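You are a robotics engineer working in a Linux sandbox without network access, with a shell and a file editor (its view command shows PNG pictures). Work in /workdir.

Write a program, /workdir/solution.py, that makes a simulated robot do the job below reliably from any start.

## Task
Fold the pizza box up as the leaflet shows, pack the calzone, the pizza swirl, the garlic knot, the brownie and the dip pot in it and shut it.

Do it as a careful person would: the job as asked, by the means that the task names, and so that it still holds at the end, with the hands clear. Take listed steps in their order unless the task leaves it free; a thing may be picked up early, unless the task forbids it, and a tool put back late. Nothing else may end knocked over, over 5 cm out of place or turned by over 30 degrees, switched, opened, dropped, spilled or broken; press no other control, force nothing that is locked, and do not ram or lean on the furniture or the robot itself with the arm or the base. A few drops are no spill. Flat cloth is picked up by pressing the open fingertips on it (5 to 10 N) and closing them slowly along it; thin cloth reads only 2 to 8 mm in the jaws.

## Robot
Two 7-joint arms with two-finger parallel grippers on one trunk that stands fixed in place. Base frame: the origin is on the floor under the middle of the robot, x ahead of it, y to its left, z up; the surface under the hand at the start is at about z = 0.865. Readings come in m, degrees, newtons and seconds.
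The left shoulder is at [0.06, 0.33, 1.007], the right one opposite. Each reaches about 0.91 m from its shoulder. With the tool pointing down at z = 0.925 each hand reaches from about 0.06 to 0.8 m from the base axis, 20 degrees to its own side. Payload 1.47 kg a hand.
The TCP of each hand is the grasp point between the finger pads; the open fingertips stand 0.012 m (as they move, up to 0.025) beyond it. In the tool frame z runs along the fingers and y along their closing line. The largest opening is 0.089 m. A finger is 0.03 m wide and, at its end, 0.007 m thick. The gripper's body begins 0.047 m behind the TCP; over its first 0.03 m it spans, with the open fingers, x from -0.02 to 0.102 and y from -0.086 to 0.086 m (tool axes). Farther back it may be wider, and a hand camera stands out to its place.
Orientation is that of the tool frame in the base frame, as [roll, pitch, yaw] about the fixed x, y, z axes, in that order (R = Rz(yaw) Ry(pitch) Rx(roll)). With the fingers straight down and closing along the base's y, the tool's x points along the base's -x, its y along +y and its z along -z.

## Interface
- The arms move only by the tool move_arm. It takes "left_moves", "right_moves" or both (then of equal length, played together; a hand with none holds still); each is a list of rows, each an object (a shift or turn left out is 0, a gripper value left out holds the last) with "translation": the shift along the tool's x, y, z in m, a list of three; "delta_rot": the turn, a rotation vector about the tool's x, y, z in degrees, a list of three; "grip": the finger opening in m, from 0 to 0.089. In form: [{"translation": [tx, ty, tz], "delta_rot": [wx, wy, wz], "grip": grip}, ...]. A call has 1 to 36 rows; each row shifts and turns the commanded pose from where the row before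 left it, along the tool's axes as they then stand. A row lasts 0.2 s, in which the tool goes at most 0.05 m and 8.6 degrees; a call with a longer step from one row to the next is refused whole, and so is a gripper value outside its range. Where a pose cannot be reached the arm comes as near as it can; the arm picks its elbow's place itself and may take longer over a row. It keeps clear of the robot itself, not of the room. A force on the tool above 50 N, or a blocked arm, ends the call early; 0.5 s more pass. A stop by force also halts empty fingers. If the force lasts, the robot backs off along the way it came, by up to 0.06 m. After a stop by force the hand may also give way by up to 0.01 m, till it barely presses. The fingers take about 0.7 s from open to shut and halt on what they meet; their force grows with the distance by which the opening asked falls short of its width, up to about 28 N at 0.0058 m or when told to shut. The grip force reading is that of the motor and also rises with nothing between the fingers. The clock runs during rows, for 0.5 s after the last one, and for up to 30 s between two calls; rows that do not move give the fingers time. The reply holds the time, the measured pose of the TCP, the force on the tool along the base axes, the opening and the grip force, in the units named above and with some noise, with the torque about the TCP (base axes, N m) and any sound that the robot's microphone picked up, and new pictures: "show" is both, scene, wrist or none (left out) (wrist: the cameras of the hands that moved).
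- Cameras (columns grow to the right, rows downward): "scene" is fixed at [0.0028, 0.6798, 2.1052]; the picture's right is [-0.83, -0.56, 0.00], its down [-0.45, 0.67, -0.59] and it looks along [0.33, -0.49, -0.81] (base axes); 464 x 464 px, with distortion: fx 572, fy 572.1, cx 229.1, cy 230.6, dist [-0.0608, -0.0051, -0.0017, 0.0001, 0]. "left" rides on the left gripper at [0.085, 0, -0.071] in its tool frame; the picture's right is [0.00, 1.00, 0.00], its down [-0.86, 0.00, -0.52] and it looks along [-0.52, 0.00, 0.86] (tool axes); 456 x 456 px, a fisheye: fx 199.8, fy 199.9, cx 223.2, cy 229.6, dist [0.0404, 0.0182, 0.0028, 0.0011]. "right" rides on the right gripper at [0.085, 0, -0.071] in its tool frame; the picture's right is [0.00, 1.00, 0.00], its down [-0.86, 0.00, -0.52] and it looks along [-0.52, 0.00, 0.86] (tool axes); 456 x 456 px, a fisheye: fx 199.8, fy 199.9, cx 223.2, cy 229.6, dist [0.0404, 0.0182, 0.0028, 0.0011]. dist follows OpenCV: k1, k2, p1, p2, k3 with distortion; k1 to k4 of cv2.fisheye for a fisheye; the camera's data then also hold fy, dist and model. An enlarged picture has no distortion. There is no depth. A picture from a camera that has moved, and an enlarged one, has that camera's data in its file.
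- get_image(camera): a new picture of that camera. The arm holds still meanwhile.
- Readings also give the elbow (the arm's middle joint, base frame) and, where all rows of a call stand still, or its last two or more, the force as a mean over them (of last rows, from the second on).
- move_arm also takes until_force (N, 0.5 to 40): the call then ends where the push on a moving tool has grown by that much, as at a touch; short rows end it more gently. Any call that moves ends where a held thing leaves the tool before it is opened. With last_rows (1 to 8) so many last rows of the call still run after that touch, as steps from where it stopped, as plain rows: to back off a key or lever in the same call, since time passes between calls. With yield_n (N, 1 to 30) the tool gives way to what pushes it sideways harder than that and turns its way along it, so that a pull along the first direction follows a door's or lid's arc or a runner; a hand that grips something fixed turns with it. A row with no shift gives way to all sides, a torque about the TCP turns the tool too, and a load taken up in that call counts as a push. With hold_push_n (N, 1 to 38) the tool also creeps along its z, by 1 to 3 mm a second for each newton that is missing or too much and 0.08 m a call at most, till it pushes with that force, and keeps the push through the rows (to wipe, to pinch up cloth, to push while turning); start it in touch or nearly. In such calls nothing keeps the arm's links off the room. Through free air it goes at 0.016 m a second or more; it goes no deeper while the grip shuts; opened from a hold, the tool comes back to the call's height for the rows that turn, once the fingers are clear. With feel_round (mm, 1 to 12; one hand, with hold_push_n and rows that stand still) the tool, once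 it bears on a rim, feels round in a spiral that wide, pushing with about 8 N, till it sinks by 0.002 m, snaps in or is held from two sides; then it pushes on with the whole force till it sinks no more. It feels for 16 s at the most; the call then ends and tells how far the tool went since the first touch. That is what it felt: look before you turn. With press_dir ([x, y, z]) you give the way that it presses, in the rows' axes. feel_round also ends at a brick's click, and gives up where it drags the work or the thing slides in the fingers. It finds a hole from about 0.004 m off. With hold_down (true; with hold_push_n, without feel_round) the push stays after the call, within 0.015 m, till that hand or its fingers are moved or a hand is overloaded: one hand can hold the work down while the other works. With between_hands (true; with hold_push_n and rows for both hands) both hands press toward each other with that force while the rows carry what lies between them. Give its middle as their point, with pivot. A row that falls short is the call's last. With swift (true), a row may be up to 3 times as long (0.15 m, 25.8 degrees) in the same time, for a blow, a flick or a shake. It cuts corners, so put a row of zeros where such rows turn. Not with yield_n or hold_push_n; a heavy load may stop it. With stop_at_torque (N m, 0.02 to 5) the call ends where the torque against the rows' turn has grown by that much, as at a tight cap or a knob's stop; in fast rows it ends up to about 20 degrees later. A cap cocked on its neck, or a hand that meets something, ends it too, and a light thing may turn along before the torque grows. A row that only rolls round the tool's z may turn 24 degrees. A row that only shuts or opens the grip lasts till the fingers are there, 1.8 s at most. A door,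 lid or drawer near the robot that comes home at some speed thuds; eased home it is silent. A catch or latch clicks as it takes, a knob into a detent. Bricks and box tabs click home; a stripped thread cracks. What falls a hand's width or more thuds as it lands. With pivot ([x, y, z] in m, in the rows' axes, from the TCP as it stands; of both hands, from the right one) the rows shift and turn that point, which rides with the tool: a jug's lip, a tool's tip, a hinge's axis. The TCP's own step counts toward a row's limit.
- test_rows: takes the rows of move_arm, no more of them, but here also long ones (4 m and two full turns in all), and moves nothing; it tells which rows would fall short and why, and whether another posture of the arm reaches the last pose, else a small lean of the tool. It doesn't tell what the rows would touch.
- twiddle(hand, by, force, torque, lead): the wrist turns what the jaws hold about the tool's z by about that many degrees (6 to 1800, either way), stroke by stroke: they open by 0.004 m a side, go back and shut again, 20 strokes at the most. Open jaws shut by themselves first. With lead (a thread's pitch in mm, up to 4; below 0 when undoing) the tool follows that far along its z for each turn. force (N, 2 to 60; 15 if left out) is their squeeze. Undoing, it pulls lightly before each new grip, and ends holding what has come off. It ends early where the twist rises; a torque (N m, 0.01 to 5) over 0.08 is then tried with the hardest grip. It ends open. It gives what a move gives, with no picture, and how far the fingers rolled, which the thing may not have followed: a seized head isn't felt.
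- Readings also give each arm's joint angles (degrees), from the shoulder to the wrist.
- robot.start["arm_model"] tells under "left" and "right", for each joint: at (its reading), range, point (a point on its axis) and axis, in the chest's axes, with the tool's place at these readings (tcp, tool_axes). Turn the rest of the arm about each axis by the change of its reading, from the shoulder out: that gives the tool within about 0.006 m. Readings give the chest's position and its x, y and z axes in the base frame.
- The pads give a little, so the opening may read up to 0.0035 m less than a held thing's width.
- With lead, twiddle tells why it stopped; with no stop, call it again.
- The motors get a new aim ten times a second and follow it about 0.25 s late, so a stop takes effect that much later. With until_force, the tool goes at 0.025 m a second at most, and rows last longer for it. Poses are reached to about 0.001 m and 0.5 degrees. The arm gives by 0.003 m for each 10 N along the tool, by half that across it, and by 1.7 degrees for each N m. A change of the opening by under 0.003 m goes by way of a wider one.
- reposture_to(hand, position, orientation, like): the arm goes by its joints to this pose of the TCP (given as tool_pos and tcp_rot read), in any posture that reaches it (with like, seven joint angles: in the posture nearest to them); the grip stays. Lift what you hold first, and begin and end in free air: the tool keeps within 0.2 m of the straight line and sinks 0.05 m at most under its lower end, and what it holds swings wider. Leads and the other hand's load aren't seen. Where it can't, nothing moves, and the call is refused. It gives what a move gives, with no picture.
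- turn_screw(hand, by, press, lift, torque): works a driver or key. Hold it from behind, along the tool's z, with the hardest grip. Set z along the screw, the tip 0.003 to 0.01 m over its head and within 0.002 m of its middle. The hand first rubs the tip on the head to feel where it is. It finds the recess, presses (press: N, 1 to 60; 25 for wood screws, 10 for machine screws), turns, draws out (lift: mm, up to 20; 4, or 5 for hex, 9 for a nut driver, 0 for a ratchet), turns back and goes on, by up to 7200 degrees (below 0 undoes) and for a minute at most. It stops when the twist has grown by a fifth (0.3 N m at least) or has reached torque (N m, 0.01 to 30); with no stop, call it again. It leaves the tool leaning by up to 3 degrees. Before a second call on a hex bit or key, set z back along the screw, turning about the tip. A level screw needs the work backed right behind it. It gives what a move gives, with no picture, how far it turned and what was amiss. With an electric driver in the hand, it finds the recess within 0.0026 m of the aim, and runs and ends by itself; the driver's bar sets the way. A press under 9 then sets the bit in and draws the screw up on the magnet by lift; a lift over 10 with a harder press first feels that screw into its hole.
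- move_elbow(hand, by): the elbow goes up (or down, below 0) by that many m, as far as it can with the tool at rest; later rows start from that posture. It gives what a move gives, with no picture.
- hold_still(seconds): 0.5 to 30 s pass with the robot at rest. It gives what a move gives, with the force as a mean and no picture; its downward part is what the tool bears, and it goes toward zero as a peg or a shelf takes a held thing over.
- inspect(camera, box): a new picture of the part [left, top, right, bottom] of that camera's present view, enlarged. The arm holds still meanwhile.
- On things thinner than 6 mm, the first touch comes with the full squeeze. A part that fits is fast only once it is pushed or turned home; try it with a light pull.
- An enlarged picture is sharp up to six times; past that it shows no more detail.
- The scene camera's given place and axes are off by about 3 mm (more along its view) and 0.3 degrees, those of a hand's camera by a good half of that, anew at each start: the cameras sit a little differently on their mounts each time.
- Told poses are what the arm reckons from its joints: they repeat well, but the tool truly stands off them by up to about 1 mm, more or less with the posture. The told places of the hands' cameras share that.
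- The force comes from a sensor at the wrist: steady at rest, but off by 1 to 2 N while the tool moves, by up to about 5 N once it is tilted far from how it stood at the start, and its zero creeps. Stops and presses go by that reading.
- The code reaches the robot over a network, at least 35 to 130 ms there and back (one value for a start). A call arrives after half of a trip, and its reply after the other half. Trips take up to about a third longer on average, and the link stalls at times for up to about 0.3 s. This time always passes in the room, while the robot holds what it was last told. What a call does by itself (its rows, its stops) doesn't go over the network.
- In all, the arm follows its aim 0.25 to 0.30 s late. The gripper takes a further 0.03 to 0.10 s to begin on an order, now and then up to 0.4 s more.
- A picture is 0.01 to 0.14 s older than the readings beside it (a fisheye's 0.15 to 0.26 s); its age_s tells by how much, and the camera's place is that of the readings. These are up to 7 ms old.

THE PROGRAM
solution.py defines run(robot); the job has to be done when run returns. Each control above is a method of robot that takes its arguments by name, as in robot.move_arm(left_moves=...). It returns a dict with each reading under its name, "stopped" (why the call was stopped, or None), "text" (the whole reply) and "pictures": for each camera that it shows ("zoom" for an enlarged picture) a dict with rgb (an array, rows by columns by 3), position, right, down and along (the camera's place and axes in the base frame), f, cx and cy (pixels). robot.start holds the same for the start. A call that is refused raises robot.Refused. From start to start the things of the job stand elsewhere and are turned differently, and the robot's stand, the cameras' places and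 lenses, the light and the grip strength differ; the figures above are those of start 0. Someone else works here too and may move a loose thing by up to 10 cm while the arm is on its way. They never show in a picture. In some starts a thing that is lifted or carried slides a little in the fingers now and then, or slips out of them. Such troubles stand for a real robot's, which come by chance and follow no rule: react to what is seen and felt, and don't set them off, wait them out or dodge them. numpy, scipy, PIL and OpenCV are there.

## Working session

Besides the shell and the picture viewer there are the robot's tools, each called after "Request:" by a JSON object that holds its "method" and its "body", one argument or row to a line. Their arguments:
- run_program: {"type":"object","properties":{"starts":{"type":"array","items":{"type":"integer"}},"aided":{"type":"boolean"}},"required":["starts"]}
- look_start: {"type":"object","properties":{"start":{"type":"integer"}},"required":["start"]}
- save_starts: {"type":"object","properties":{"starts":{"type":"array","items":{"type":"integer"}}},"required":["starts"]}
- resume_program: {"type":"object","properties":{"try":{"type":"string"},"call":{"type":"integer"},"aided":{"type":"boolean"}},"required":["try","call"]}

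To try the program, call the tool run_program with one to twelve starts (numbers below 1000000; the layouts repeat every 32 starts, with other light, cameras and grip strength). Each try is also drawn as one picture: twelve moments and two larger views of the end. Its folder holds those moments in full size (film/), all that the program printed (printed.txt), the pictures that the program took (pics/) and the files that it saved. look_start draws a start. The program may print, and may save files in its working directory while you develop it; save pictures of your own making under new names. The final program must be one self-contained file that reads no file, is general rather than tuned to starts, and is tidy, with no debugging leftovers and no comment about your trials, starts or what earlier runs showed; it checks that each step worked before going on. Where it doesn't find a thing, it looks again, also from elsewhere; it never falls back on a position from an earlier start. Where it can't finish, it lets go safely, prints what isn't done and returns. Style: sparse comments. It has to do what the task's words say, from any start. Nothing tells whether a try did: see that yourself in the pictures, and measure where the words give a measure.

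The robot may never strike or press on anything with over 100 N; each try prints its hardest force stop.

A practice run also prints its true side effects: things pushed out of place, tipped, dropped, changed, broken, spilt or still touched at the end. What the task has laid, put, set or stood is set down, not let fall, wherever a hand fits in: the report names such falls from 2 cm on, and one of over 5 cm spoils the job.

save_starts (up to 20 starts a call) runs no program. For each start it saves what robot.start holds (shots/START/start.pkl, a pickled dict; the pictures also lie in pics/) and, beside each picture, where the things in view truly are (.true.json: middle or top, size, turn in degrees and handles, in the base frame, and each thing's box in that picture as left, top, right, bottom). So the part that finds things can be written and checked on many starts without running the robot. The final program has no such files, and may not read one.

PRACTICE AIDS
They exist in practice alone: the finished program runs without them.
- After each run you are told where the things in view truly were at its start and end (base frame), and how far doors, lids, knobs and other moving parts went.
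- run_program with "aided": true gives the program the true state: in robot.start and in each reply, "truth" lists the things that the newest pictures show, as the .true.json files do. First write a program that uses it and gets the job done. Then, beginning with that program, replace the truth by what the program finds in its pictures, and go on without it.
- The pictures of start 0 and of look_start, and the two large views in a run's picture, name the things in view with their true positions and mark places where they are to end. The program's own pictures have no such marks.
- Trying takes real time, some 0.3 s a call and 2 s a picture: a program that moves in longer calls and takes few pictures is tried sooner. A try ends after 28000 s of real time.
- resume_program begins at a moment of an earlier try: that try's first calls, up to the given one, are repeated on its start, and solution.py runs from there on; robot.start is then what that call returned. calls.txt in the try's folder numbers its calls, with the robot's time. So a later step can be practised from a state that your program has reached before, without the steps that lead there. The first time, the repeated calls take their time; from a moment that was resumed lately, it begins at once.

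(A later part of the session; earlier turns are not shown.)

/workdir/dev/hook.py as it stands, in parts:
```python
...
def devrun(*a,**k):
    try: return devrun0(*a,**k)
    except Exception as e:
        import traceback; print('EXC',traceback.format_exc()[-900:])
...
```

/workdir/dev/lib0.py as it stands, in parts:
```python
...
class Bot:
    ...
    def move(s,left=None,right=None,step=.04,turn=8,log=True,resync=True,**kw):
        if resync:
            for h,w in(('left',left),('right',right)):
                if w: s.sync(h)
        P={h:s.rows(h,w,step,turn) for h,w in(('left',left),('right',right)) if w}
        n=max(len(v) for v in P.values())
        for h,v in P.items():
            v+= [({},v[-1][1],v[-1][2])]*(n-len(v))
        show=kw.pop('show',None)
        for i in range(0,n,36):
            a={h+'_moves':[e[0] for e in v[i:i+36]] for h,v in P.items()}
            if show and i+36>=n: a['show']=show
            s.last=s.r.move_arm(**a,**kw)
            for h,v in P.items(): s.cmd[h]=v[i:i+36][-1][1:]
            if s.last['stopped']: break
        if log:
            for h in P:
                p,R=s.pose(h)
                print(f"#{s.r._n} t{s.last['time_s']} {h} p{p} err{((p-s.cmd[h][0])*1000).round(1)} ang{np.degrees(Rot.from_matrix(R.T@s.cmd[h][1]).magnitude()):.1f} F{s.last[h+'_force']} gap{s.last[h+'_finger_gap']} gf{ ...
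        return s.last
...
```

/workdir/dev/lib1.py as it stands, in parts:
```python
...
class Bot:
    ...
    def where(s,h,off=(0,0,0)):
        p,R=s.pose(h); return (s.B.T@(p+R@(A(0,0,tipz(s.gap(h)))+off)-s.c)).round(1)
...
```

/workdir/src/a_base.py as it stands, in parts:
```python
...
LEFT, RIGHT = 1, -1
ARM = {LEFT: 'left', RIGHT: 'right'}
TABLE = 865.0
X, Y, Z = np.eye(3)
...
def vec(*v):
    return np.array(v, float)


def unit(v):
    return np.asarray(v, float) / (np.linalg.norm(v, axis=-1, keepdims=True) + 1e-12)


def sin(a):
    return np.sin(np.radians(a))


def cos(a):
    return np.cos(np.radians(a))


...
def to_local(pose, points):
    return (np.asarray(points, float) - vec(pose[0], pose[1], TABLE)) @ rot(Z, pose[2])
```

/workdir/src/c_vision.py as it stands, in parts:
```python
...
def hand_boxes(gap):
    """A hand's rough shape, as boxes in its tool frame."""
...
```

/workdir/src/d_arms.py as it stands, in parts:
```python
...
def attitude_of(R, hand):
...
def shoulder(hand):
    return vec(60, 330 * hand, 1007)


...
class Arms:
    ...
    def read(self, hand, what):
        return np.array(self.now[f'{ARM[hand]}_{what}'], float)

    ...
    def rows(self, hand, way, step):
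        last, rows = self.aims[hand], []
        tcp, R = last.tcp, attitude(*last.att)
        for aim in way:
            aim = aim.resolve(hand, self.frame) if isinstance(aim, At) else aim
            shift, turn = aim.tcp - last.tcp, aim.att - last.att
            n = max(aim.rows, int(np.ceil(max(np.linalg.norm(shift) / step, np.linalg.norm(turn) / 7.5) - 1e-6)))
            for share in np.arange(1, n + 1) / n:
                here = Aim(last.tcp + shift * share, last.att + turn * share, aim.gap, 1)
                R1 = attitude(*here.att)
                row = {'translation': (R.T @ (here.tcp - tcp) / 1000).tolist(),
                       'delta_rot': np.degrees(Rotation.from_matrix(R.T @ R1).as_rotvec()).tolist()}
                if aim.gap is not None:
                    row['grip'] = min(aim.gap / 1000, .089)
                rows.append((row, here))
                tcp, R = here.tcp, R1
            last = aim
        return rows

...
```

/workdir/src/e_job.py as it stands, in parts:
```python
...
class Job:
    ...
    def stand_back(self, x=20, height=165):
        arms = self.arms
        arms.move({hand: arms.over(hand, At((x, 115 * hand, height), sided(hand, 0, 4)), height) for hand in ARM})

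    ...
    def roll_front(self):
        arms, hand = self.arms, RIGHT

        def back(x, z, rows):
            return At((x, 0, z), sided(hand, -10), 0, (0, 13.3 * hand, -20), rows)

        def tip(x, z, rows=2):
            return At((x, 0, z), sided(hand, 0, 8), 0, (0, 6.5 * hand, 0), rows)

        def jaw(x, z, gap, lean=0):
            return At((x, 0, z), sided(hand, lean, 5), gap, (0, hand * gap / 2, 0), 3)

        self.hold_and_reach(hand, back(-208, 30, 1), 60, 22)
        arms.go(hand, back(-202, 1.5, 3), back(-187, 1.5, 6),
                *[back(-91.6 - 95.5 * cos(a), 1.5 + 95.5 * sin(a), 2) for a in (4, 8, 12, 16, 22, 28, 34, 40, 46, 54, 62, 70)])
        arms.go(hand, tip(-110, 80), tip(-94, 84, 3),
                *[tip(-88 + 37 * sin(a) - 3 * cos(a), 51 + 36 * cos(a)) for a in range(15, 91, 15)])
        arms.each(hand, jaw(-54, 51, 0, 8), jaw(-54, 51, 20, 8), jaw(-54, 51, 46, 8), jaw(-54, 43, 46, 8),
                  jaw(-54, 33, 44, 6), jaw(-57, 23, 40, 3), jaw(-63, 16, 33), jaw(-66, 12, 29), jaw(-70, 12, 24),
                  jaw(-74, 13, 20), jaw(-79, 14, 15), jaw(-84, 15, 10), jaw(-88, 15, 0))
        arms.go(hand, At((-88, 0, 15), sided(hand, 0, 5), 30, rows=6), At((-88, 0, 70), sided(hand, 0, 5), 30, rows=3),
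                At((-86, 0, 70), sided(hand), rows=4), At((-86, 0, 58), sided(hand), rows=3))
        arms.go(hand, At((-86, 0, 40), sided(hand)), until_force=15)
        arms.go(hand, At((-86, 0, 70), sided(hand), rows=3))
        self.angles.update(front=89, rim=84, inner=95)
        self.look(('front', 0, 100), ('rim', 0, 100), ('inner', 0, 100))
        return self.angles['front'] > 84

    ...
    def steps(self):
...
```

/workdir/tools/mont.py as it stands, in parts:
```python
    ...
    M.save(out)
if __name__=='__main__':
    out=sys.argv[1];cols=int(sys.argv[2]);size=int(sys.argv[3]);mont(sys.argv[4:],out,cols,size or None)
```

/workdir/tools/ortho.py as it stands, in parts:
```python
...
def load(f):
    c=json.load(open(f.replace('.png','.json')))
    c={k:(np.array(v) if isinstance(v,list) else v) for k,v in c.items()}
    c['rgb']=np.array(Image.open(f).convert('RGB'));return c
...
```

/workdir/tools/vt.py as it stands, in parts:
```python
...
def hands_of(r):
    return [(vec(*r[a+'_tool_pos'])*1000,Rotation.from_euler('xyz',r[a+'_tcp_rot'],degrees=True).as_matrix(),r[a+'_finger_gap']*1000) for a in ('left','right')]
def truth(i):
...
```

Request:
{"method": "run_program", "body": {
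  "starts": [3],
  "aided": true
}}

```text
start 3: the program ran to its end; ended at 188 s after 69 calls; force stops 0; side effects: pizza is still touched; picture: runs/039_start3/film.png
truly, at the start (base frame, m): pizza box middle [0.465, -0.267, 0.866], turned -82.0 degrees; calzone middle [0.435, 0.161, 0.888], turned -6.0 degrees; pizza box inside top [0.466, -0.267, 0.868], turned -82.0 degrees; pizza swirl middle [0.45, 0.003, 0.886], turned -96.0 degrees; garlic knot middle [0.37, 0.019, 0.888], turned -96.0 degrees; brownie middle [0.383, 0.096, 0.887], turned -96.0 degrees; dip pot middle [0.464, 0.082, 0.888], turned -96.0 degrees; serving board middle [0.422, 0.089, 0.871], turned -100.0 degrees; pizza box left front ear middle [0.333, -0.175, 0.866], turned to -0.0 degrees (shut 90.0, open 0.0); pizza box left side middle [0.449, -0.158, 0.866], turned to 0.0 degrees (shut 90.0, open 0.0); pizza box front wall middle [0.35, -0.284, 0.866], turned to -0.0 degrees (shut 90.0, open 0.0); pizza box wall top middle [0.323, -0.288, 0.866], turned to -0.0 degrees (shut 90.0, open 0.0); pizza box inner wall middle [0.296, -0.291, 0.866], turned to -0.0 degrees (shut 90.0, open 0.0); pizza box left back ear middle [0.563, -0.141, 0.866], turned to 0.0 degrees (shut 90.0, open 0.0); pizza box right front ear middle [0.364, -0.393, 0.866], turned to -0.0 degrees (shut 90.0, open 0.0); slice of bread middle [0.645, 0.14, 0.893], turned -80.0 degrees
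truly, at the end (base frame, m): pizza box middle [0.416, -0.205, 0.866], turned -91.0 degrees; calzone middle [0.435, 0.161, 0.888], turned -6.0 degrees; pizza box inside top [0.418, -0.205, 0.868], turned -91.0 degrees; pizza swirl middle [0.45, 0.003, 0.886], turned -96.0 degrees; garlic knot middle [0.37, 0.019, 0.888], turned -96.0 degrees; brownie middle [0.383, 0.096, 0.887], turned -96.0 degrees; dip pot middle [0.464, 0.082, 0.888], turned -96.0 degrees; pizza box left back ear middle [0.506, -0.147, 0.89], turned to 88.8 degrees (shut 90.0, open 0.0); pizza box inner wall middle [0.246, -0.202, 0.867], turned to -0.0 degrees (shut 90.0, open 0.0); pizza box wall top middle [0.273, -0.203, 0.867], turned to -0.0 degrees (shut 90.0, open 0.0); pizza box back wall middle [0.532, -0.206, 0.867], turned to 0.0 degrees (shut 90.0, open 0.0); pizza box left side middle [0.417, -0.119, 0.891], turned to 91.9 degrees (shut 90.0, open 0.0); pizza box front wall middle [0.301, -0.203, 0.867], turned to 0.0 degrees (shut 90.0, open 0.0); pizza box right back ear middle [0.504, -0.264, 0.89], turned to 89.6 degrees (shut 90.0, open 0.0); pizza box right side middle [0.415, -0.29, 0.891], turned to 91.9 degrees (shut 90.0, open 0.0); pizza box right front ear middle [0.326, -0.26, 0.89], turned to 87.3 degrees (shut 90.0, open 0.0)
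truly, parts that move: pizza box left front ear turns from 90 (shut) to 0 (open) degrees: -0 at the start, -68.5 to 158.1 on the way, 87 at the end; pizza box left side turns from 90 (shut) to 0 (open) degrees: 0 at the start, 0 to 157.7 on the way, 91.9 at the end; pizza box front wall turns from 90 (shut) to 0 (open) degrees: -0 at the start, -0 to -0 on the way, 0 at the end; pizza box wall top turns from 90 (shut) to 0 (open) degrees: -0 at the start, -0 to -0 on the way, -0 at the end; pizza box inner wall turns from 90 (shut) to 0 (open) degrees: -0 at the start, -0 to -0 on the way, -0 at the end; pizza box left back ear turns from 90 (shut) to 0 (open) degrees: 0 at the start, -68.5 to 153.7 on the way, 88.8 at the end; pizza box right front ear turns from 90 (shut) to 0 (open) degrees: -0 at the start, -69 to 155.1 on the way, 87.3 at the end; pizza box right side turns from 90 (shut) to 0 (open) degrees: 0 at the start, 0 to 157.8 on the way, 91.9 at the end
, 'front_edge': 293.87514069695135, 'right_edge': -449.2761724839745, 'lane_end': -25.276172483974506}
== 5 square the sides
#62 t175 L(-40,123,36)a(269,-6,0)F(1,-1,0)g0 R(-41,-122,37)a(-271,-6,0)F(0,0,0)g0 Ls86 Rs86 LF87 RF87 LB89 RB90 box(1,0,0)
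#63 t179 L(-40,120,80)a(269,-6,0)F(0,0,-1)g0 R(-40,-118,80)a(-271,-6,0)F(0,0,0)g0 Ls92 Rs92 LF87 RF87 LB89 RB90 box(0,0,0)
#64 t180 L(20,115,166)a(269,0,4)F(0,-1,0)g0 R(21,-114,165)a(-270,0,-4)F(-1,0,0)g0 Ls92 Rs92 LF87 RF87 LB89 RB90 box(0,0,0)
LOOK 66 [ 416.4 -204.9   -0.9] m0.71 err [0.4 0.1 0.1] Ls92/92 Rs90/92 LF88/87 RF89/87
STATE 66 {'frame': [416.44, -204.9, -0.85], 'angles': {'right side': 90.5, 'right front ear': 89.0, 'right back ear': 89.0, 'left side': 91.5, 'left front ear': 87.5, 'left back ear': 88.0}, 'white': {1: [4.991000175476074, 0.3529999852180481, -0.07000000029802322], -1: [4.98199987411499, 0.40299999713897705, -0.06400000303983688]}, 'mounts': {1: [-0.571, -1.176, 1.697, 0.059, -0.031, 0.045], -1: [0.02, 1.499, 1.215, 0.037, -0.009, 0.001]}, 'front_edge': 293.87514069695135, 'right_edge': -449.2761724839745, 'lane_end': -25.276172483974506}
== 6 roll the front wall over
#67 t184 L(60,28,11)a(269,0,18)F(1,-1,0)g0 R(-218,-1,9)a(-271,-10,0)F(-1,0,0)g0 Ls92 Rs92 LF87 LB89 RB90 box(0,0,0) d84(32)
#68 t186 L(59,29,7)a(269,-1,19)F(2,-2,16)g0 Ls92 Rs92 LF87 LB89 RB90 box(0,0,0) d80(32)
#69 t188 R(-211,-1,-19)a(-271,-10,0)F(0,0,0)g0 Ls92 Rs92 RF87 LB89 RB90 box(0,0,0) wall57 !! the right forearm leant on something, up to 31 N | stopped in row 5 (right hand): the arm was blocked (forearm on something outside)
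EXC un0(*a,**k)
                ~~~~~~~^^^^^^^^
  File "solution.py", line 843, in devrun0
    if step(): break
       ~~~~^^
  File "solution.py", line 701, in roll_front
    arms.go(hand, back(-202, 1.5, 3), back(-187, 1.5, 6),
    ~~~~~~~^^^^^^^^^^^^^^^^^^^^^^^^^^^^^^^^^^^^^^^^^^^^^^
            *[back(-91.6 - 95.5 * cos(a), 1.5 + 95.5 * sin(a), 2) for a in (4, 8, 12, 16, 22, 28, 34, 40, 46, 54, 62, 70)])
            ^^^^^^^^^^^^^^^^^^^^^^^^^^^^^^^^^^^^^^^^^^^^^^^^^^^^^^^^^^^^^^^^^^^^^^^^^^^^^^^^^^^^^^^^^^^^^^^^^^^^^^^^^^^^^^^
  File "solution.py", line 491, in go
    return self.move({hand: way}, **options)
           ~~~~~~~~~^^^^^^^^^^^^^^^^^^^^^^^^
  File "solution.py", line 487, in move
    raise Failed(stopped or 'a pose was out of reach')
<run_path>.Failed: stopped in row 5 (right hand): the arm was blocked (forearm on something outside); the commanded pose is now the measured one
```

```bash
cd /workdir; ./log 039 . 200
```

```text
/workdir/runs/039_start3
#1 t12 L(16,135,174)a(256,0,4)F(0,0,0)g0 R(21,-115,165)a(-262,1,-4)F(0,0,0)g0 box(1,1,0)
#2 t14 L(21,115,165)a(278,0,4)F(0,0,0)g0 R(20,-115,165)a(-262,1,-4)F(0,0,0)g0 box(1,1,0)
LOOK 4 [ 465.9 -266.6    8. ] m0.70 err [ 0.9  0.4 -0. ] 
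survey [ 463.9 -267.3    8.1] [ 465. -267.    8.] {1: [-0.57, -1.18, 1.7, 0.06, -0.03, 0.04], -1: [0.02, 1.5, 1.21, 0.04, -0.01, 0.0]} 293.87514069695135 -449.2761724839745 -25.276172483974506
== 0 raise the right side
#5 t18 L(-10,28,10)a(278,-2,18)F(1,0,0)g0 R(-10,-157,20)a(-262,-6,-1)F(0,0,0)g0 box(1,0,0)
#6 t20 L(-10,29,7)a(278,-3,19)F(0,2,20)g0 box(1,0,0)
#7 t21 R(-10,-157,6)a(-262,-6,-1)F(0,0,0)g0 box(1,0,0)
#8 t23 R(-11,-156,0)a(-262,-6,-1)F(0,0,0)g0 box(1,0,0) !! touch 
#9 t29 R(-10,-129,40)a(-262,-6,0)F(-5,-12,10)g0 Rs56 box(1,0,0)
#10 t34 R(-5,-72,22)a(-262,-7,-1)F(-3,-3,22)g0 Rs147 RF-27 RB-27 box(1,0,0) d134(54)
#11 t42 L(-10,30,7)a(278,-4,19)F(-1,4,29)g0 R(-5,-70,15)a(-262,-7,-1)F(2,0,12)g0 Rs158 RF-69 RB-69 box(1,0,0) d131(54)
#12 t48 R(-9,-126,70)a(-262,-6,-1)F(0,0,0)g0 Rs93 RF-38 RB-38 box(1,0,0)
#13 t48 L(-14,34,8)a(278,-3,18)F(1,-1,3)g0 Rs93 RF-38 RB-38 box(-2,2,0)
#14 t51 L(19,115,162)a(278,0,4)F(1,0,0)g0 R(21,-116,165)a(-262,1,-4)F(0,0,0)g0 Rs93 RF-38 RB-38 box(-2,2,0)
LOOK 16 [ 461.7 -265.1    8.1] m0.71 err [-0.3 -0.1  0.1] Rs92/93 RF-38/-38 RB-37/-38
== 1 slide the box to the edge
#17 t57 L(-29,229,200)a(278,-1,9)F(0,-1,0)g0 R(0,-88,70)a(-172,-8,-1)F(0,0,0)g36 Rs93 RF-38 RB-38 box(0,0,0)
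#18 t60 R(1,-88,26)a(-172,-8,-1)F(0,0,0)g3 Rs90 RF-38 RB-38 box(1,-1,0)
#19 t66 R(1,-87,26)a(-180,-8,0)F(0,0,0)g3 Rs90 RF-38 RB-38 box(0,0,0)
#20 t68 R(1,-87,81)a(-180,-8,0)F(0,0,0)g36 Rs90 RF-38 RB-38 box(0,0,0)
#21 t72 L(20,115,165)a(270,0,4)F(0,-1,0)g0 R(21,-116,166)a(-270,0,-4)F(0,0,0)g0 Rs90 RF-38 RB-38 box(0,0,0)
LOOK 23 [ 419.6 -206.2    0.3] m0.70 err [-0.4 -1.2  0.3] 
== 2 raise the left side
#24 t75 L(-10,157,21)a(270,-6,-1)F(0,-1,-1)g0 R(-9,-29,11)a(-270,0,-18)F(0,0,0)g0 Rs90 RF-38 RB-38 box(0,1,0)
#25 t76 R(-10,-28,7)a(-270,-1,-18)F(-1,-1,27)g0 Rs90 RF-38 RB-38 box(0,1,0)
#26 t78 L(-10,158,6)a(270,-6,-1)F(0,0,0)g0 Rs90 RF-38 RB-38 box(0,1,0)
#27 t79 L(-10,158,1)a(270,-6,-1)F(0,0,0)g0 Rs90 RF-38 RB-38 box(0,1,0) !! touch 
#28 t86 L(-7,128,40)a(271,-6,0)F(-2,14,12)g0 Ls55 Rs90 RF-38 RB-38 box(1,-2,0)
#29 t90 L(-7,60,28)a(270,-7,2)F(0,-6,21)g0 Ls147 Rs90 LF-26 RF-38 LB-26 RB-38 box(1,-2,0) d125(54)
#30 t99 L(-7,67,16)a(270,-7,1)F(1,-1,11)g0 R(-9,-30,7)a(-270,-2,-18)F(-2,-5,31)g0 Ls158 Rs90 LF-68 RF-38 LB-68 RB-38 box(1,-1,0) d126(55)
#31 t104 L(-10,126,70)a(270,-6,0)F(0,-1,0)g0 Ls93 Rs90 LF-37 RF-38 LB-37 RB-38 box(1,-1,0)
#32 t105 R(-17,-28,14)a(-270,0,-18)F(0,0,0)g0 Ls93 Rs90 LF-37 RF-38 LB-37 RB-38 box(-2,0,-1)
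#33 t108 L(21,116,165)a(270,0,4)F(0,-1,0)g0 R(21,-116,165)a(-270,0,-4)F(0,0,0)g0 Ls93 Rs90 LF-37 RF-38 LB-37 RB-38 box(-2,0,-1)
LOOK 35 [ 417.8 -206.2   -0.7] m0.70 err [-0.2 -0.2  0.3] Ls92/93 LF-38/-37 LB-37/-37
== 3 turn the left ears in
#36 t112 L(137,151,16)a(269,-6,20)F(1,-1,0)g0 R(1,-28,11)a(-271,0,-18)F(0,0,0)g0 Ls93 Rs90 RF-38 LB-37 RB-38 box(0,0,0)
#37 t113 R(-1,-28,7)a(-271,-1,-18)F(-4,3,19)g0 Ls93 Rs90 RF-38 LB-37 RB-38 box(0,0,0)
#38 t118 L(61,55,13)a(269,-6,5)F(0,-1,0)g0 Ls82 Rs90 RF-38 LB154 RB-38 box(-1,0,1) d130(55)
#39 t123 L(62,55,12)a(269,-6,5)F(1,-1,0)g0 R(-2,-28,7)a(-271,0,-18)F(-3,2,17)g0 Ls82 Rs90 RF-38 LB154 RB-38 box(-1,0,1) d130(55)
#40 t125 L(113,42,71)a(269,-6,5)F(0,-1,-1)g0 Ls82 Rs90 RF-38 LB89 RB-38 box(-1,0,1) d138(53)
#41 t127 L(-136,151,15)a(269,-6,20)F(1,-1,0)g0 Ls82 Rs90 LF-37 RF-38 LB89 RB-38 box(0,0,1)
#42 t132 L(-60,56,12)a(269,-6,5)F(0,-1,0)g0 Ls86 Rs90 LF158 RF-38 RB-38 box(0,0,1) d136(54)
#43 t134 L(-61,56,12)a(269,-6,5)F(1,-1,0)g0 R(-1,-28,7)a(-271,-1,-18)F(-2,1,16)g0 Ls86 Rs90 LF157 RF-38 RB-38 box(0,0,1) d135(54)
#44 t136 L(-114,42,70)a(269,-6,5)F(0,-1,-1)g0 Ls86 Rs90 LF87 RF-38 RB-38 box(0,0,1)
#45 t137 R(-5,-29,23)a(-271,0,-18)F(0,0,0)g0 Ls86 Rs90 LF87 RF-38 RB-38 box(0,-1,1)
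#46 t139 L(20,115,166)a(269,0,5)F(0,0,-1)g0 R(20,-115,166)a(-271,0,-4)F(0,0,0)g0 Ls86 Rs90 LF87 RF-38 LB89 RB-38 box(0,-1,1)
LOOK 48 [ 416.9 -206.6   -0.4] m0.70 err [-1.1  0.4 -0.4] Ls86/86 LB88/89 LF88/87
== 4 turn the right ears in
#49 t143 L(0,28,12)a(270,0,18)F(1,0,0)g0 R(137,-151,15)a(-270,-6,-20)F(0,0,0)g0 Ls86 Rs90 LF87 LB89 RB-38 box(1,0,0)
#50 t145 L(-1,29,7)a(270,-1,19)F(1,-2,12)g0 Ls86 Rs90 LF87 LB89 RB-38 box(1,0,0)
#51 t149 R(61,-55,11)a(-270,-6,-5)F(0,0,0)g0 Ls86 Rs83 LF87 LB89 RB155 box(0,1,-1) d132(54)
#52 t154 L(-1,30,7)a(270,-1,19)F(1,-2,14)g0 R(61,-55,11)a(-270,-6,-5)F(0,1,0)g0 Ls86 Rs83 LF87 LB89 RB155 box(0,1,-1) d132(54)
#53 t156 R(113,-42,70)a(-270,-6,-5)F(0,0,0)g0 Ls86 Rs82 LF87 LB89 RB90 box(0,1,-1)
#54 t159 R(-135,-151,16)a(-270,-6,-20)F(0,0,0)g0 Ls86 Rs82 LF87 RF-38 LB89 RB90 box(0,1,-1)
#55 t164 R(-61,-55,12)a(-270,-6,-5)F(0,1,0)g0 Ls86 Rs86 LF87 RF155 LB89 box(0,1,-1) d121(52)
#56 t166 L(-1,30,7)a(270,-1,19)F(1,-2,15)g0 R(-61,-55,12)a(-270,-6,-5)F(0,1,0)g0 Ls86 Rs86 LF87 RF155 LB89 box(0,1,-1) d121(52)
#57 t168 R(-113,-41,71)a(-271,-6,-5)F(-1,0,0)g0 Ls86 Rs86 LF87 RF87 LB89 box(0,1,-1) d134(53)
#58 t169 L(-3,33,19)a(270,0,18)F(1,-1,0)g0 Ls86 Rs86 LF87 RF87 LB89 box(0,2,-1) d131(53)
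#59 t172 L(20,115,165)a(269,0,4)F(0,0,0)g0 R(20,-115,165)a(-271,0,-4)F(0,0,0)g0 Ls86 Rs86 LF87 RF87 LB89 RB90 box(0,2,-1)
LOOK 61 [ 416.  -205.3   -0.7] m0.71 err [-1.  -0.3  0.3] Rs85/86 RB89/90 RF88/87
== 5 square the sides
#62 t175 L(-40,123,36)a(269,-6,0)F(1,-1,0)g0 R(-41,-122,37)a(-271,-6,0)F(0,0,0)g0 Ls86 Rs86 LF87 RF87 LB89 RB90 box(1,0,0)
#63 t179 L(-40,120,80)a(269,-6,0)F(0,0,-1)g0 R(-40,-118,80)a(-271,-6,0)F(0,0,0)g0 Ls92 Rs92 LF87 RF87 LB89 RB90 box(0,0,0)
#64 t180 L(20,115,166)a(269,0,4)F(0,-1,0)g0 R(21,-114,165)a(-270,0,-4)F(-1,0,0)g0 Ls92 Rs92 LF87 RF87 LB89 RB90 box(0,0,0)
LOOK 66 [ 416.4 -204.9   -0.9] m0.71 err [0.4 0.1 0.1] Ls92/92 Rs90/92 LF88/87 RF89/87
== 6 roll the front wall over
#67 t184 L(60,28,11)a(269,0,18)F(1,-1,0)g0 R(-218,-1,9)a(-271,-10,0)F(-1,0,0)g0 Ls92 Rs92 LF87 LB89 RB90 box(0,0,0) d84(32)
#68 t186 L(59,29,7)a(269,-1,19)F(2,-2,16)g0 Ls92 Rs92 LF87 LB89 RB90 box(0,0,0) d80(32)
#69 t188 R(-211,-1,-19)a(-271,-10,0)F(0,0,0)g0 Ls92 Rs92 RF87 LB89 RB90 box(0,0,0) wall57 !! the right forearm leant on something, up to 31 N | stopped in row 5 (right hand): the arm was blocked (fore
EXC un0(*a,**k)
                ~~~~~~~^^^^^^^^
  File "solution.py", line 843, in devrun0
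    if step(): break
       ~~~~^^
  File "solution.py", line 701, in roll_front
    arms.go(hand, back(-202, 1.5, 3), back(-187, 1.5, 6),
    ~~~~~~~^^^^^^^^^^^^^^^^^^^^^^^^^^^^^^^^^^^^^^^^^^^^^^
            *[back(-91.6 - 95.5 * cos(a), 1.5 + 95.5 * sin(a), 2) for a in (4, 8, 12, 16, 22, 28, 34, 40, 46, 54, 62, 70)])
            ^^^^^^^^^^^^^^^^^^^^^^^^^^^^^^^^^^^^^^^^^^^^^^^^^^^^^^^^^^^^^^^^^^^^^^^^^^^^^^^^^^^^^^^^^^^^^^^^^^^^^^^^^^^^^^^
  File "solution.py", line 491, in go
    return self.move({hand: way}, **options)
           ~~~~~~~~~^^^^^^^^^^^^^^^^^^^^^^^^
  File "solution.py", line 487, in move
    raise Failed(stopped or 'a pose was out of reach')
<run_path>.Failed: stopped in row 5 (right hand): the arm was blocked (forearm on something outside); the commanded pose is now the measured one
```

View /workdir/runs/039_start3/film.png

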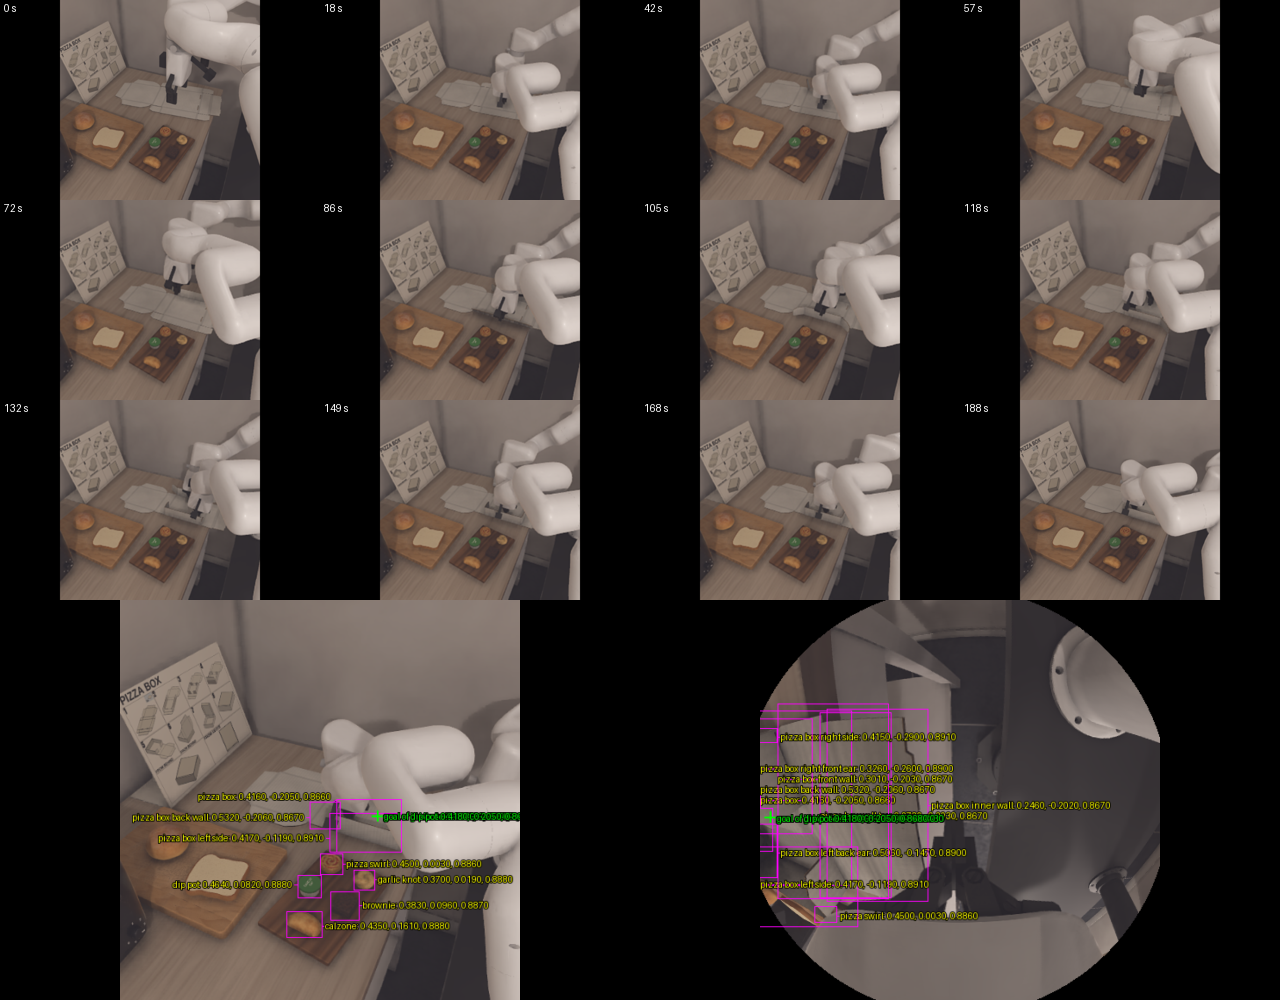

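```bash
cd /workdir; ls runs/039_start3 runs/039_start3/film; tail -12 runs/039_start3/calls.txt; ls -la --time-style=full-iso runs/039_start3/pics | head -20; ls -d --time-style=full-iso -l runs/02[6-9]* runs/03*
```

```text
runs/039_start3:
calls.txt
film
film.png
look004.pkl
look016.pkl
look023.pkl
look035.pkl
look048.pkl
look061.pkl
look066.pkl
pics
printed.txt
solution.py

runs/039_start3/film:
00_0s.png
01_18s.png
02_42s.png
03_57s.png
04_72s.png
05_86s.png
06_105s.png
07_118s.png
08_132s.png
09_149s.png
10_168s.png
11_188s.png
58 169.4 s move_arm
59 171.7 s move_arm
60 171.8 s get_image
61 171.9 s get_image
62 175.0 s move_arm
63 178.8 s move_arm
64 180.4 s move_arm
65 180.6 s get_image
66 180.7 s get_image
67 184.4 s move_arm
68 185.8 s move_arm
69 187.8 s move_arm
total 4588
drwxr-xr-x 2 agent agent   4096 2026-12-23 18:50:16.388537391 +0000 .
drwxr-xr-x 4 agent agent   4096 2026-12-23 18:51:34.513035854 +0000 ..
-rw-r--r-- 1 agent agent    266 1970-01-01 00:00:00.000000000 +0000 000_left.json
-rw-r--r-- 1 agent agent 241823 1970-01-01 00:00:00.000000000 +0000 000_left.png
-rw-r--r-- 1 agent agent    272 1970-01-01 00:00:00.000000000 +0000 000_right.json
-rw-r--r-- 1 agent agent 302307 1970-01-01 00:00:00.000000000 +0000 000_right.png
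-rw-r--r-- 1 agent agent    279 1970-01-01 00:00:00.000000000 +0000 000_scene.json
-rw-r--r-- 1 agent agent 249073 1970-01-01 00:00:00.000000000 +0000 000_scene.png
-rw-r--r-- 1 agent agent    275 1970-01-01 00:00:00.000000000 +0000 004_left.json
-rw-r--r-- 1 agent agent 234612 1970-01-01 00:00:00.000000000 +0000 004_left.png
-rw-r--r-- 1 agent agent    278 1970-01-01 00:00:00.000000000 +0000 005_right.json
-rw-r--r-- 1 agent agent 304204 1970-01-01 00:00:00.000000000 +0000 005_right.png
-rw-r--r-- 1 agent agent    275 1970-01-01 00:00:00.000000000 +0000 020_left.json
-rw-r--r-- 1 agent agent 237794 1970-01-01 00:00:00.000000000 +0000 020_left.png
-rw-r--r-- 1 agent agent    276 1970-01-01 00:00:00.000000000 +0000 021_right.json
-rw-r--r-- 1 agent agent 305588 1970-01-01 00:00:00.000000000 +0000 021_right.png
-rw-r--r-- 1 agent agent    273 1970-01-01 00:00:00.000000000 +0000 030_left.json
-rw-r--r-- 1 agent agent 238250 1970-01-01 00:00:00.000000000 +0000 030_left.png
-rw-r--r-- 1 agent agent    272 1970-01-01 00:00:00.000000000 +0000 031_right.json
drwxr-xr-x 4 agent agent 4096 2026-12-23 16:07:43.184565855 +0000 runs/026_start0
drwxr-xr-x 4 agent agent 4096 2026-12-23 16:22:23.356607932 +0000 runs/027_start0
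drwxr-xr-x 4 agent agent 4096 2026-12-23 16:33:28.144639713 +0000 runs/028_start0
drwxr-xr-x 4 agent agent 4096 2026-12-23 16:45:08.348673187 +0000 runs/029_start0
drwxr-xr-x 4 agent agent 4096 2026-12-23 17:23:29.464783195 +0000 runs/030_start0
drwxr-xr-x 4 agent agent 4096 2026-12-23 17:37:37.900823756 +0000 runs/031_start0
drwxr-xr-x 4 agent agent 4096 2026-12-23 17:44:27.584843341 +0000 runs/032_start0
drwxr-xr-x 4 agent agent 4096 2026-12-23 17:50:04.364859441 +0000 runs/033_start0
drwxr-xr-x 4 agent agent 4096 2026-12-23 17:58:12.292882767 +0000 runs/034_start0
drwxr-xr-x 4 agent agent 4096 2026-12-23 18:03:35.372898213 +0000 runs/035_start0
drwxr-xr-x 4 agent agent 4096 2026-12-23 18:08:29.548912276 +0000 runs/036_start0
drwxr-xr-x 4 agent agent 4096 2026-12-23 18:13:22.900926300 +0000 runs/037_start0
drwxr-xr-x 4 agent agent 4096 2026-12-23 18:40:19.937003605 +0000 runs/038_start3
drwxr-xr-x 4 agent agent 4096 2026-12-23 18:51:34.513035854 +0000 runs/039_start3
```

```bash
cd /workdir
cat > tools/dry.py <<'E'
"kinematic dry run: reach and clearances"
import sys,glob,pickle,numpy as np
for f in sorted(glob.glob('/workdir/src/[a-y]_*.py')): exec(compile(open(f).read(),f,'exec'))
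np.set_printoptions(precision=0,suppress=True,linewidth=200)
def skeleton(h,tcp,R):
    S=shoulder(h); z=R[:,2]; F=tcp-247*z; f=unit(F-S)
    for _ in range(4):
        W=F-76*unit(f-(f@z)*z); d=min(np.linalg.norm(W-S),648); a=unit(W-S); up=unit(Z-(Z@a)*a)
        ca=np.clip((297.7**2+d*d-351.2**2)/(2*297.7*d),-1,1); al=np.degrees(np.arccos(ca))
        E=S+297.7*(cos(al)*a+sin(al)*up); P2=S+293*(cos(al+10.2)*a+sin(al+10.2)*up)
        w=W-E; be=np.degrees(np.arctan2(w@up,w@a))-12.7; f=cos(be)*a+sin(be)*up
    pts=np.array([S,P2,E,W-300*f,W,F,tcp-70*z])
    return np.concatenate([np.linspace(p,q,12) for p,q in zip(pts,pts[1:])]),np.linalg.norm(W-S),np.degrees(np.arccos(f@z))
def shell(gap):
    o=[]
    for lo,hi in hand_boxes(gap):
        lo=np.maximum(lo,(-999,-999,-150)); o.append(np.stack(np.meshgrid(*[np.linspace(a,b,4) for a,b in zip(lo,hi)]),-1).reshape(-1,3))
    return np.concatenate(o)
class Fake:
    Refused=ValueError
    def __init__(s,start):
        s.start=start; s.t=0; s.rec=[]; s.n=0
        s.p={h:[vec(*start[ARM[h]+'_tool_pos'])*1000,Rotation.from_euler('xyz',start[ARM[h]+'_tcp_rot'],degrees=True).as_matrix(),88.] for h in ARM}
    def reply(s,stopped=None):
        r=dict(stopped=stopped,text='heard: click' if stopped else '',time_s=s.t)
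        for h,(p,R,g) in s.p.items():
            r.update({ARM[h]+'_tool_pos':p/1000,ARM[h]+'_tcp_rot':Rotation.from_matrix(R).as_euler('xyz',degrees=True),ARM[h]+'_finger_gap':max(g,3)/1000,ARM[h]+'_force':[0,0,0],ARM[h]+'_finger_force':3.})
        return r
    def hold_still(s,seconds): s.t+=seconds; return s.reply()
    def move_arm(s,until_force=None,**k):
        M={h:k[ARM[h]+'_moves'] for h in ARM if ARM[h]+'_moves' in k}; s.n+=1; s.t+=.65
        for i in range(len(list(M.values())[0])):
            for h,m in M.items():
                p,R,g=s.p[h]; t=vec(*m[i].get('translation',(0,0,0)))*1000; w=vec(*m[i].get('delta_rot',(0,0,0)))
                assert np.linalg.norm(t)<=50 and (np.linalg.norm(w)<=8.6 or (np.linalg.norm(w[:2])<1e-6 and abs(w[2])<=24)),(t,w)
                s.p[h]=[p+R@t,R@Rotation.from_rotvec(np.radians(w)).as_matrix(),m[i].get('grip',g/1000)*1000]
            s.t+=.2; s.rec.append((s.n,{h:list(v) for h,v in s.p.items()}))
        return s.reply('force' if until_force else None)
def judge(rec,job):
    best={}
    def low(k,v,info):
        if k not in best or v<best[k][0]: best[k]=(v,info)
    for n,P in rec[::2]:
        K={h:skeleton(h,*P[h][:2]) for h in ARM}; where=lambda h:to_local(job.arms.frame,P[h][0])
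        info=(n,where(LEFT),where(RIGHT))
        d=np.linalg.norm(K[1][0][:,None]-K[-1][0],axis=2); low('arm',d.min(),(*info,divmod(d.argmin(),72)[0]//12,d.argmin()%72//12))
        H={h:shell(P[h][2])@P[h][1].T+P[h][0] for h in ARM}
        for h in ARM:
            q=(H[h]-P[-h][0])@P[-h][1]; B=hand_boxes(P[-h][2])
            low('hand',np.linalg.norm(np.maximum(np.maximum(B[:,None,0]-q,q-B[:,None,1]),0),axis=2).min(),info)
            low('handarm',np.linalg.norm(H[h][:,None]-K[-h][0][:60],axis=2).min()-48,info)
            low('near',K[h][1],info); low('far',-K[h][1],(h,*info)); low('j6',K[h][2],(h,*info))
            low('lean',-np.degrees(np.arccos(-P[h][1][2,2])),(h,*info))
            low('leaflet',job.front_edge+590-H[h][:,0].max(),info)
            low('low',H[h][:192,2].min()-TABLE,info)
            y=attitude_of(P[h][1],h)[0]; low('yaw',min(y+30,320-y) if h==LEFT else min(10-y,y+330),(h,*info))
        low('wall',min(K[-1][0][12:,1].min()-55,H[-1][:,1].min())-job.right_edge+170,info)
    return best
LIM=dict(arm=118,hand=8,handarm=15,near=235,far=-636,j6=12,leaflet=10,wall=25,low=30,yaw=8)
def dry(i,only=None,verbose=False):
    tp,f,r,l=pickle.load(open('/workdir/dev/layouts.pkl','rb'))[i]
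    fake=Fake(pickle.load(open(f'/workdir/shots/{i}/start.pkl','rb'))); job=Job(fake)
    job.arms.frame=tp.copy(); job.front_edge,job.right_edge,job.lane_end=f,r,l
    def look(*h,x=20,height=165,**k): job.stand_back(x,height)
    job.look=look
    if hasattr(sys.modules[__name__],'patch'): patch(job,i)
    out=[]
    for k,(name,step) in enumerate([('survey',job.look)]+job.steps()):
        fake.rec=[]; t=fake.t; step()
        if only and k-1 not in only or not fake.rec: continue
        b=judge(fake.rec,job); bad={q:v for q,v in b.items() if q in LIM and v[0]<LIM[q]}
        if verbose: print(i,k-1,name,f't{fake.t-t:.0f}',' '.join(f'{q}{abs(v[0]):.0f}' for q,v in b.items()))
        if verbose:
            for q,v in bad.items(): print('      ',q,round(v[0]),*v[1])
        out+=[f'{k-1}:{q}{abs(v[0]):.0f}' for q,v in bad.items()]
    print(i,job.arms.frame,f't{fake.t:.0f} n{fake.n}',*out)
if __name__=='__main__':
    only=eval(sys.argv[2]) if len(sys.argv)>2 else None
    L=eval(sys.argv[1])
    for i in L: dry(i,only,len(L)<3)
E
sed -i 's/arms, hand = self.arms, RIGHT/arms, hand = self.arms, LEFT/' src/e_job.py
time python3 tools/dry.py '[3,12]'
```

```text
3 -1 survey t9 arm243 hand24 handarm150 near458 far612 j678 lean4 leaflet298 low234 yaw10 wall115
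3 0 raise the right side t33 arm126 hand16 handarm74 near328 far612 j641 lean18 leaflet318 low61 yaw42 wall77
3 1 slide the box to the edge t18 arm215 hand93 handarm139 near286 far574 j643 lean10 leaflet290 low94 yaw42 wall115
3 2 raise the left side t33 arm126 hand16 handarm82 near306 far563 j647 lean18 leaflet385 low61 yaw50 wall167
3 3 turn the left ears in t28 arm124 hand0 handarm51 near305 far607 j623 lean21 leaflet272 low64 yaw50 wall167
       hand 0 32 [-86.  44.  39.] [ -0. -35.  34.]
3 4 turn the right ears in t28 arm124 hand0 handarm75 near183 far563 j641 lean21 leaflet272 low64 yaw50 wall101
       hand 0 41 [ 0. 35. 34.] [-86. -44.  39.]
       near 183 40 [ 0. 35. 34.] [-136.  -79.   38.]
3 5 square the sides t7 arm203 hand87 handarm127 near266 far563 j651 lean6 leaflet385 low101 yaw50 wall167
3 6 roll the front wall over t41 arm101 hand0 handarm6 near370 far594 j651 lean18 leaflet345 low40 yaw50 wall167
       arm 101 66 [-86.   0.  94.] [ 60. -35.  34.] 5 3
       hand 0 51 [-51.   2.  75.] [ 60. -35.  34.]
       handarm 6 66 [-86.   0.  94.] [ 60. -35.  34.]
3 7 crease the right wing t35 arm129 hand21 handarm89 near423 far633 j648 lean26 leaflet197 low61 yaw50 wall147
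3 8 crease the left wing t34 arm134 hand27 handarm99 near492 far628 j658 lean18 leaflet197 low61 yaw50 wall167
3 9 raise the lid and turn its flap in t41 arm143 hand33 handarm92 near207 far619 j68 lean85 leaflet111 low68 yaw48 wall167
       near 207 90 [10. 35. 34.] [ 52. -82. 135.]
       j6 8 -1 96 [ 76. 155. 243.] [120. -82. 138.]
3 [ 420. -213.    0.] t309 n97 3:hand0 4:hand0 4:near183 6:arm101 6:hand0 6:handarm6 9:near207 9:j68
12 -1 survey t10 arm262 hand65 handarm164 near470 far625 j671 lean17 leaflet311 low218 yaw10 wall119
12 0 raise the right side t33 arm132 hand24 handarm70 near422 far631 j646 lean28 leaflet311 low60 yaw35 wall76
12 1 slide the box to the edge t18 arm218 hand96 handarm136 near298 far627 j644 lean14 leaflet285 low94 yaw35 wall113
12 2 raise the left side t33 arm126 hand16 handarm76 near327 far627 j655 lean18 leaflet474 low61 yaw50 wall113
12 3 turn the left ears in t28 arm127 hand0 handarm42 near336 far627 j625 lean21 leaflet361 low62 yaw50 wall113
       hand 0 32 [-71.  44.  39.] [ -0. -35.  34.]
12 4 turn the right ears in t28 arm124 hand0 handarm63 near207 far627 j644 lean21 leaflet361 low64 yaw50 wall47
       hand 0 41 [ 0. 35. 34.] [-86. -44.  39.]
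       near 207 41 [ 0. 35. 34.] [-116.  -44.   39.]
12 5 square the sides t7 arm194 hand87 handarm110 near283 far627 j650 lean6 leaflet474 low101 yaw50 wall113
12 6 roll the front wall over t41 arm87 hand4 handarm9 near389 far628 j656 lean18 leaflet434 low40 yaw50 wall113
       arm 87 49 [-138.   -0.   93.] [ 60. -35.  34.] 4 3
       hand 4 51 [-52.   5.  75.] [ 60. -35.  34.]
       handarm 9 50 [-83.   4. 108.] [ 60. -35.  34.]
12 7 crease the right wing t35 arm151 hand48 handarm118 near443 far632 j636 lean41 leaflet286 low27 yaw50 wall93
       low 27 69 [194.  41.  35.] [ 212. -144.   44.]
12 8 crease the left wing t34 arm155 hand53 handarm132 near510 far628 j639 lean30 leaflet293 low38 yaw50 wall113
12 9 raise the lid and turn its flap in t41 arm131 hand33 handarm67 near217 far625 j610 lean85 leaflet200 low68 yaw48 wall113
       near 217 90 [10. 35. 34.] [ 52. -82. 135.]
       j6 10 -1 96 [ 76. 155. 243.] [120. -82. 138.]
12 [ 427. -318.    0.] t309 n97 3:hand0 4:hand0 4:near207 6:arm87 6:hand4 6:handarm9 7:low27 9:near217 9:j610/workdir/tools/dry.py:53: RuntimeWarning: invalid value encountered in arccos
  low('lean',-np.degrees(np.arccos(-P[h][1][2,2])),(h,*info))

real	0m4.292s
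user	0m3.845s
sys	0m0.541s
```

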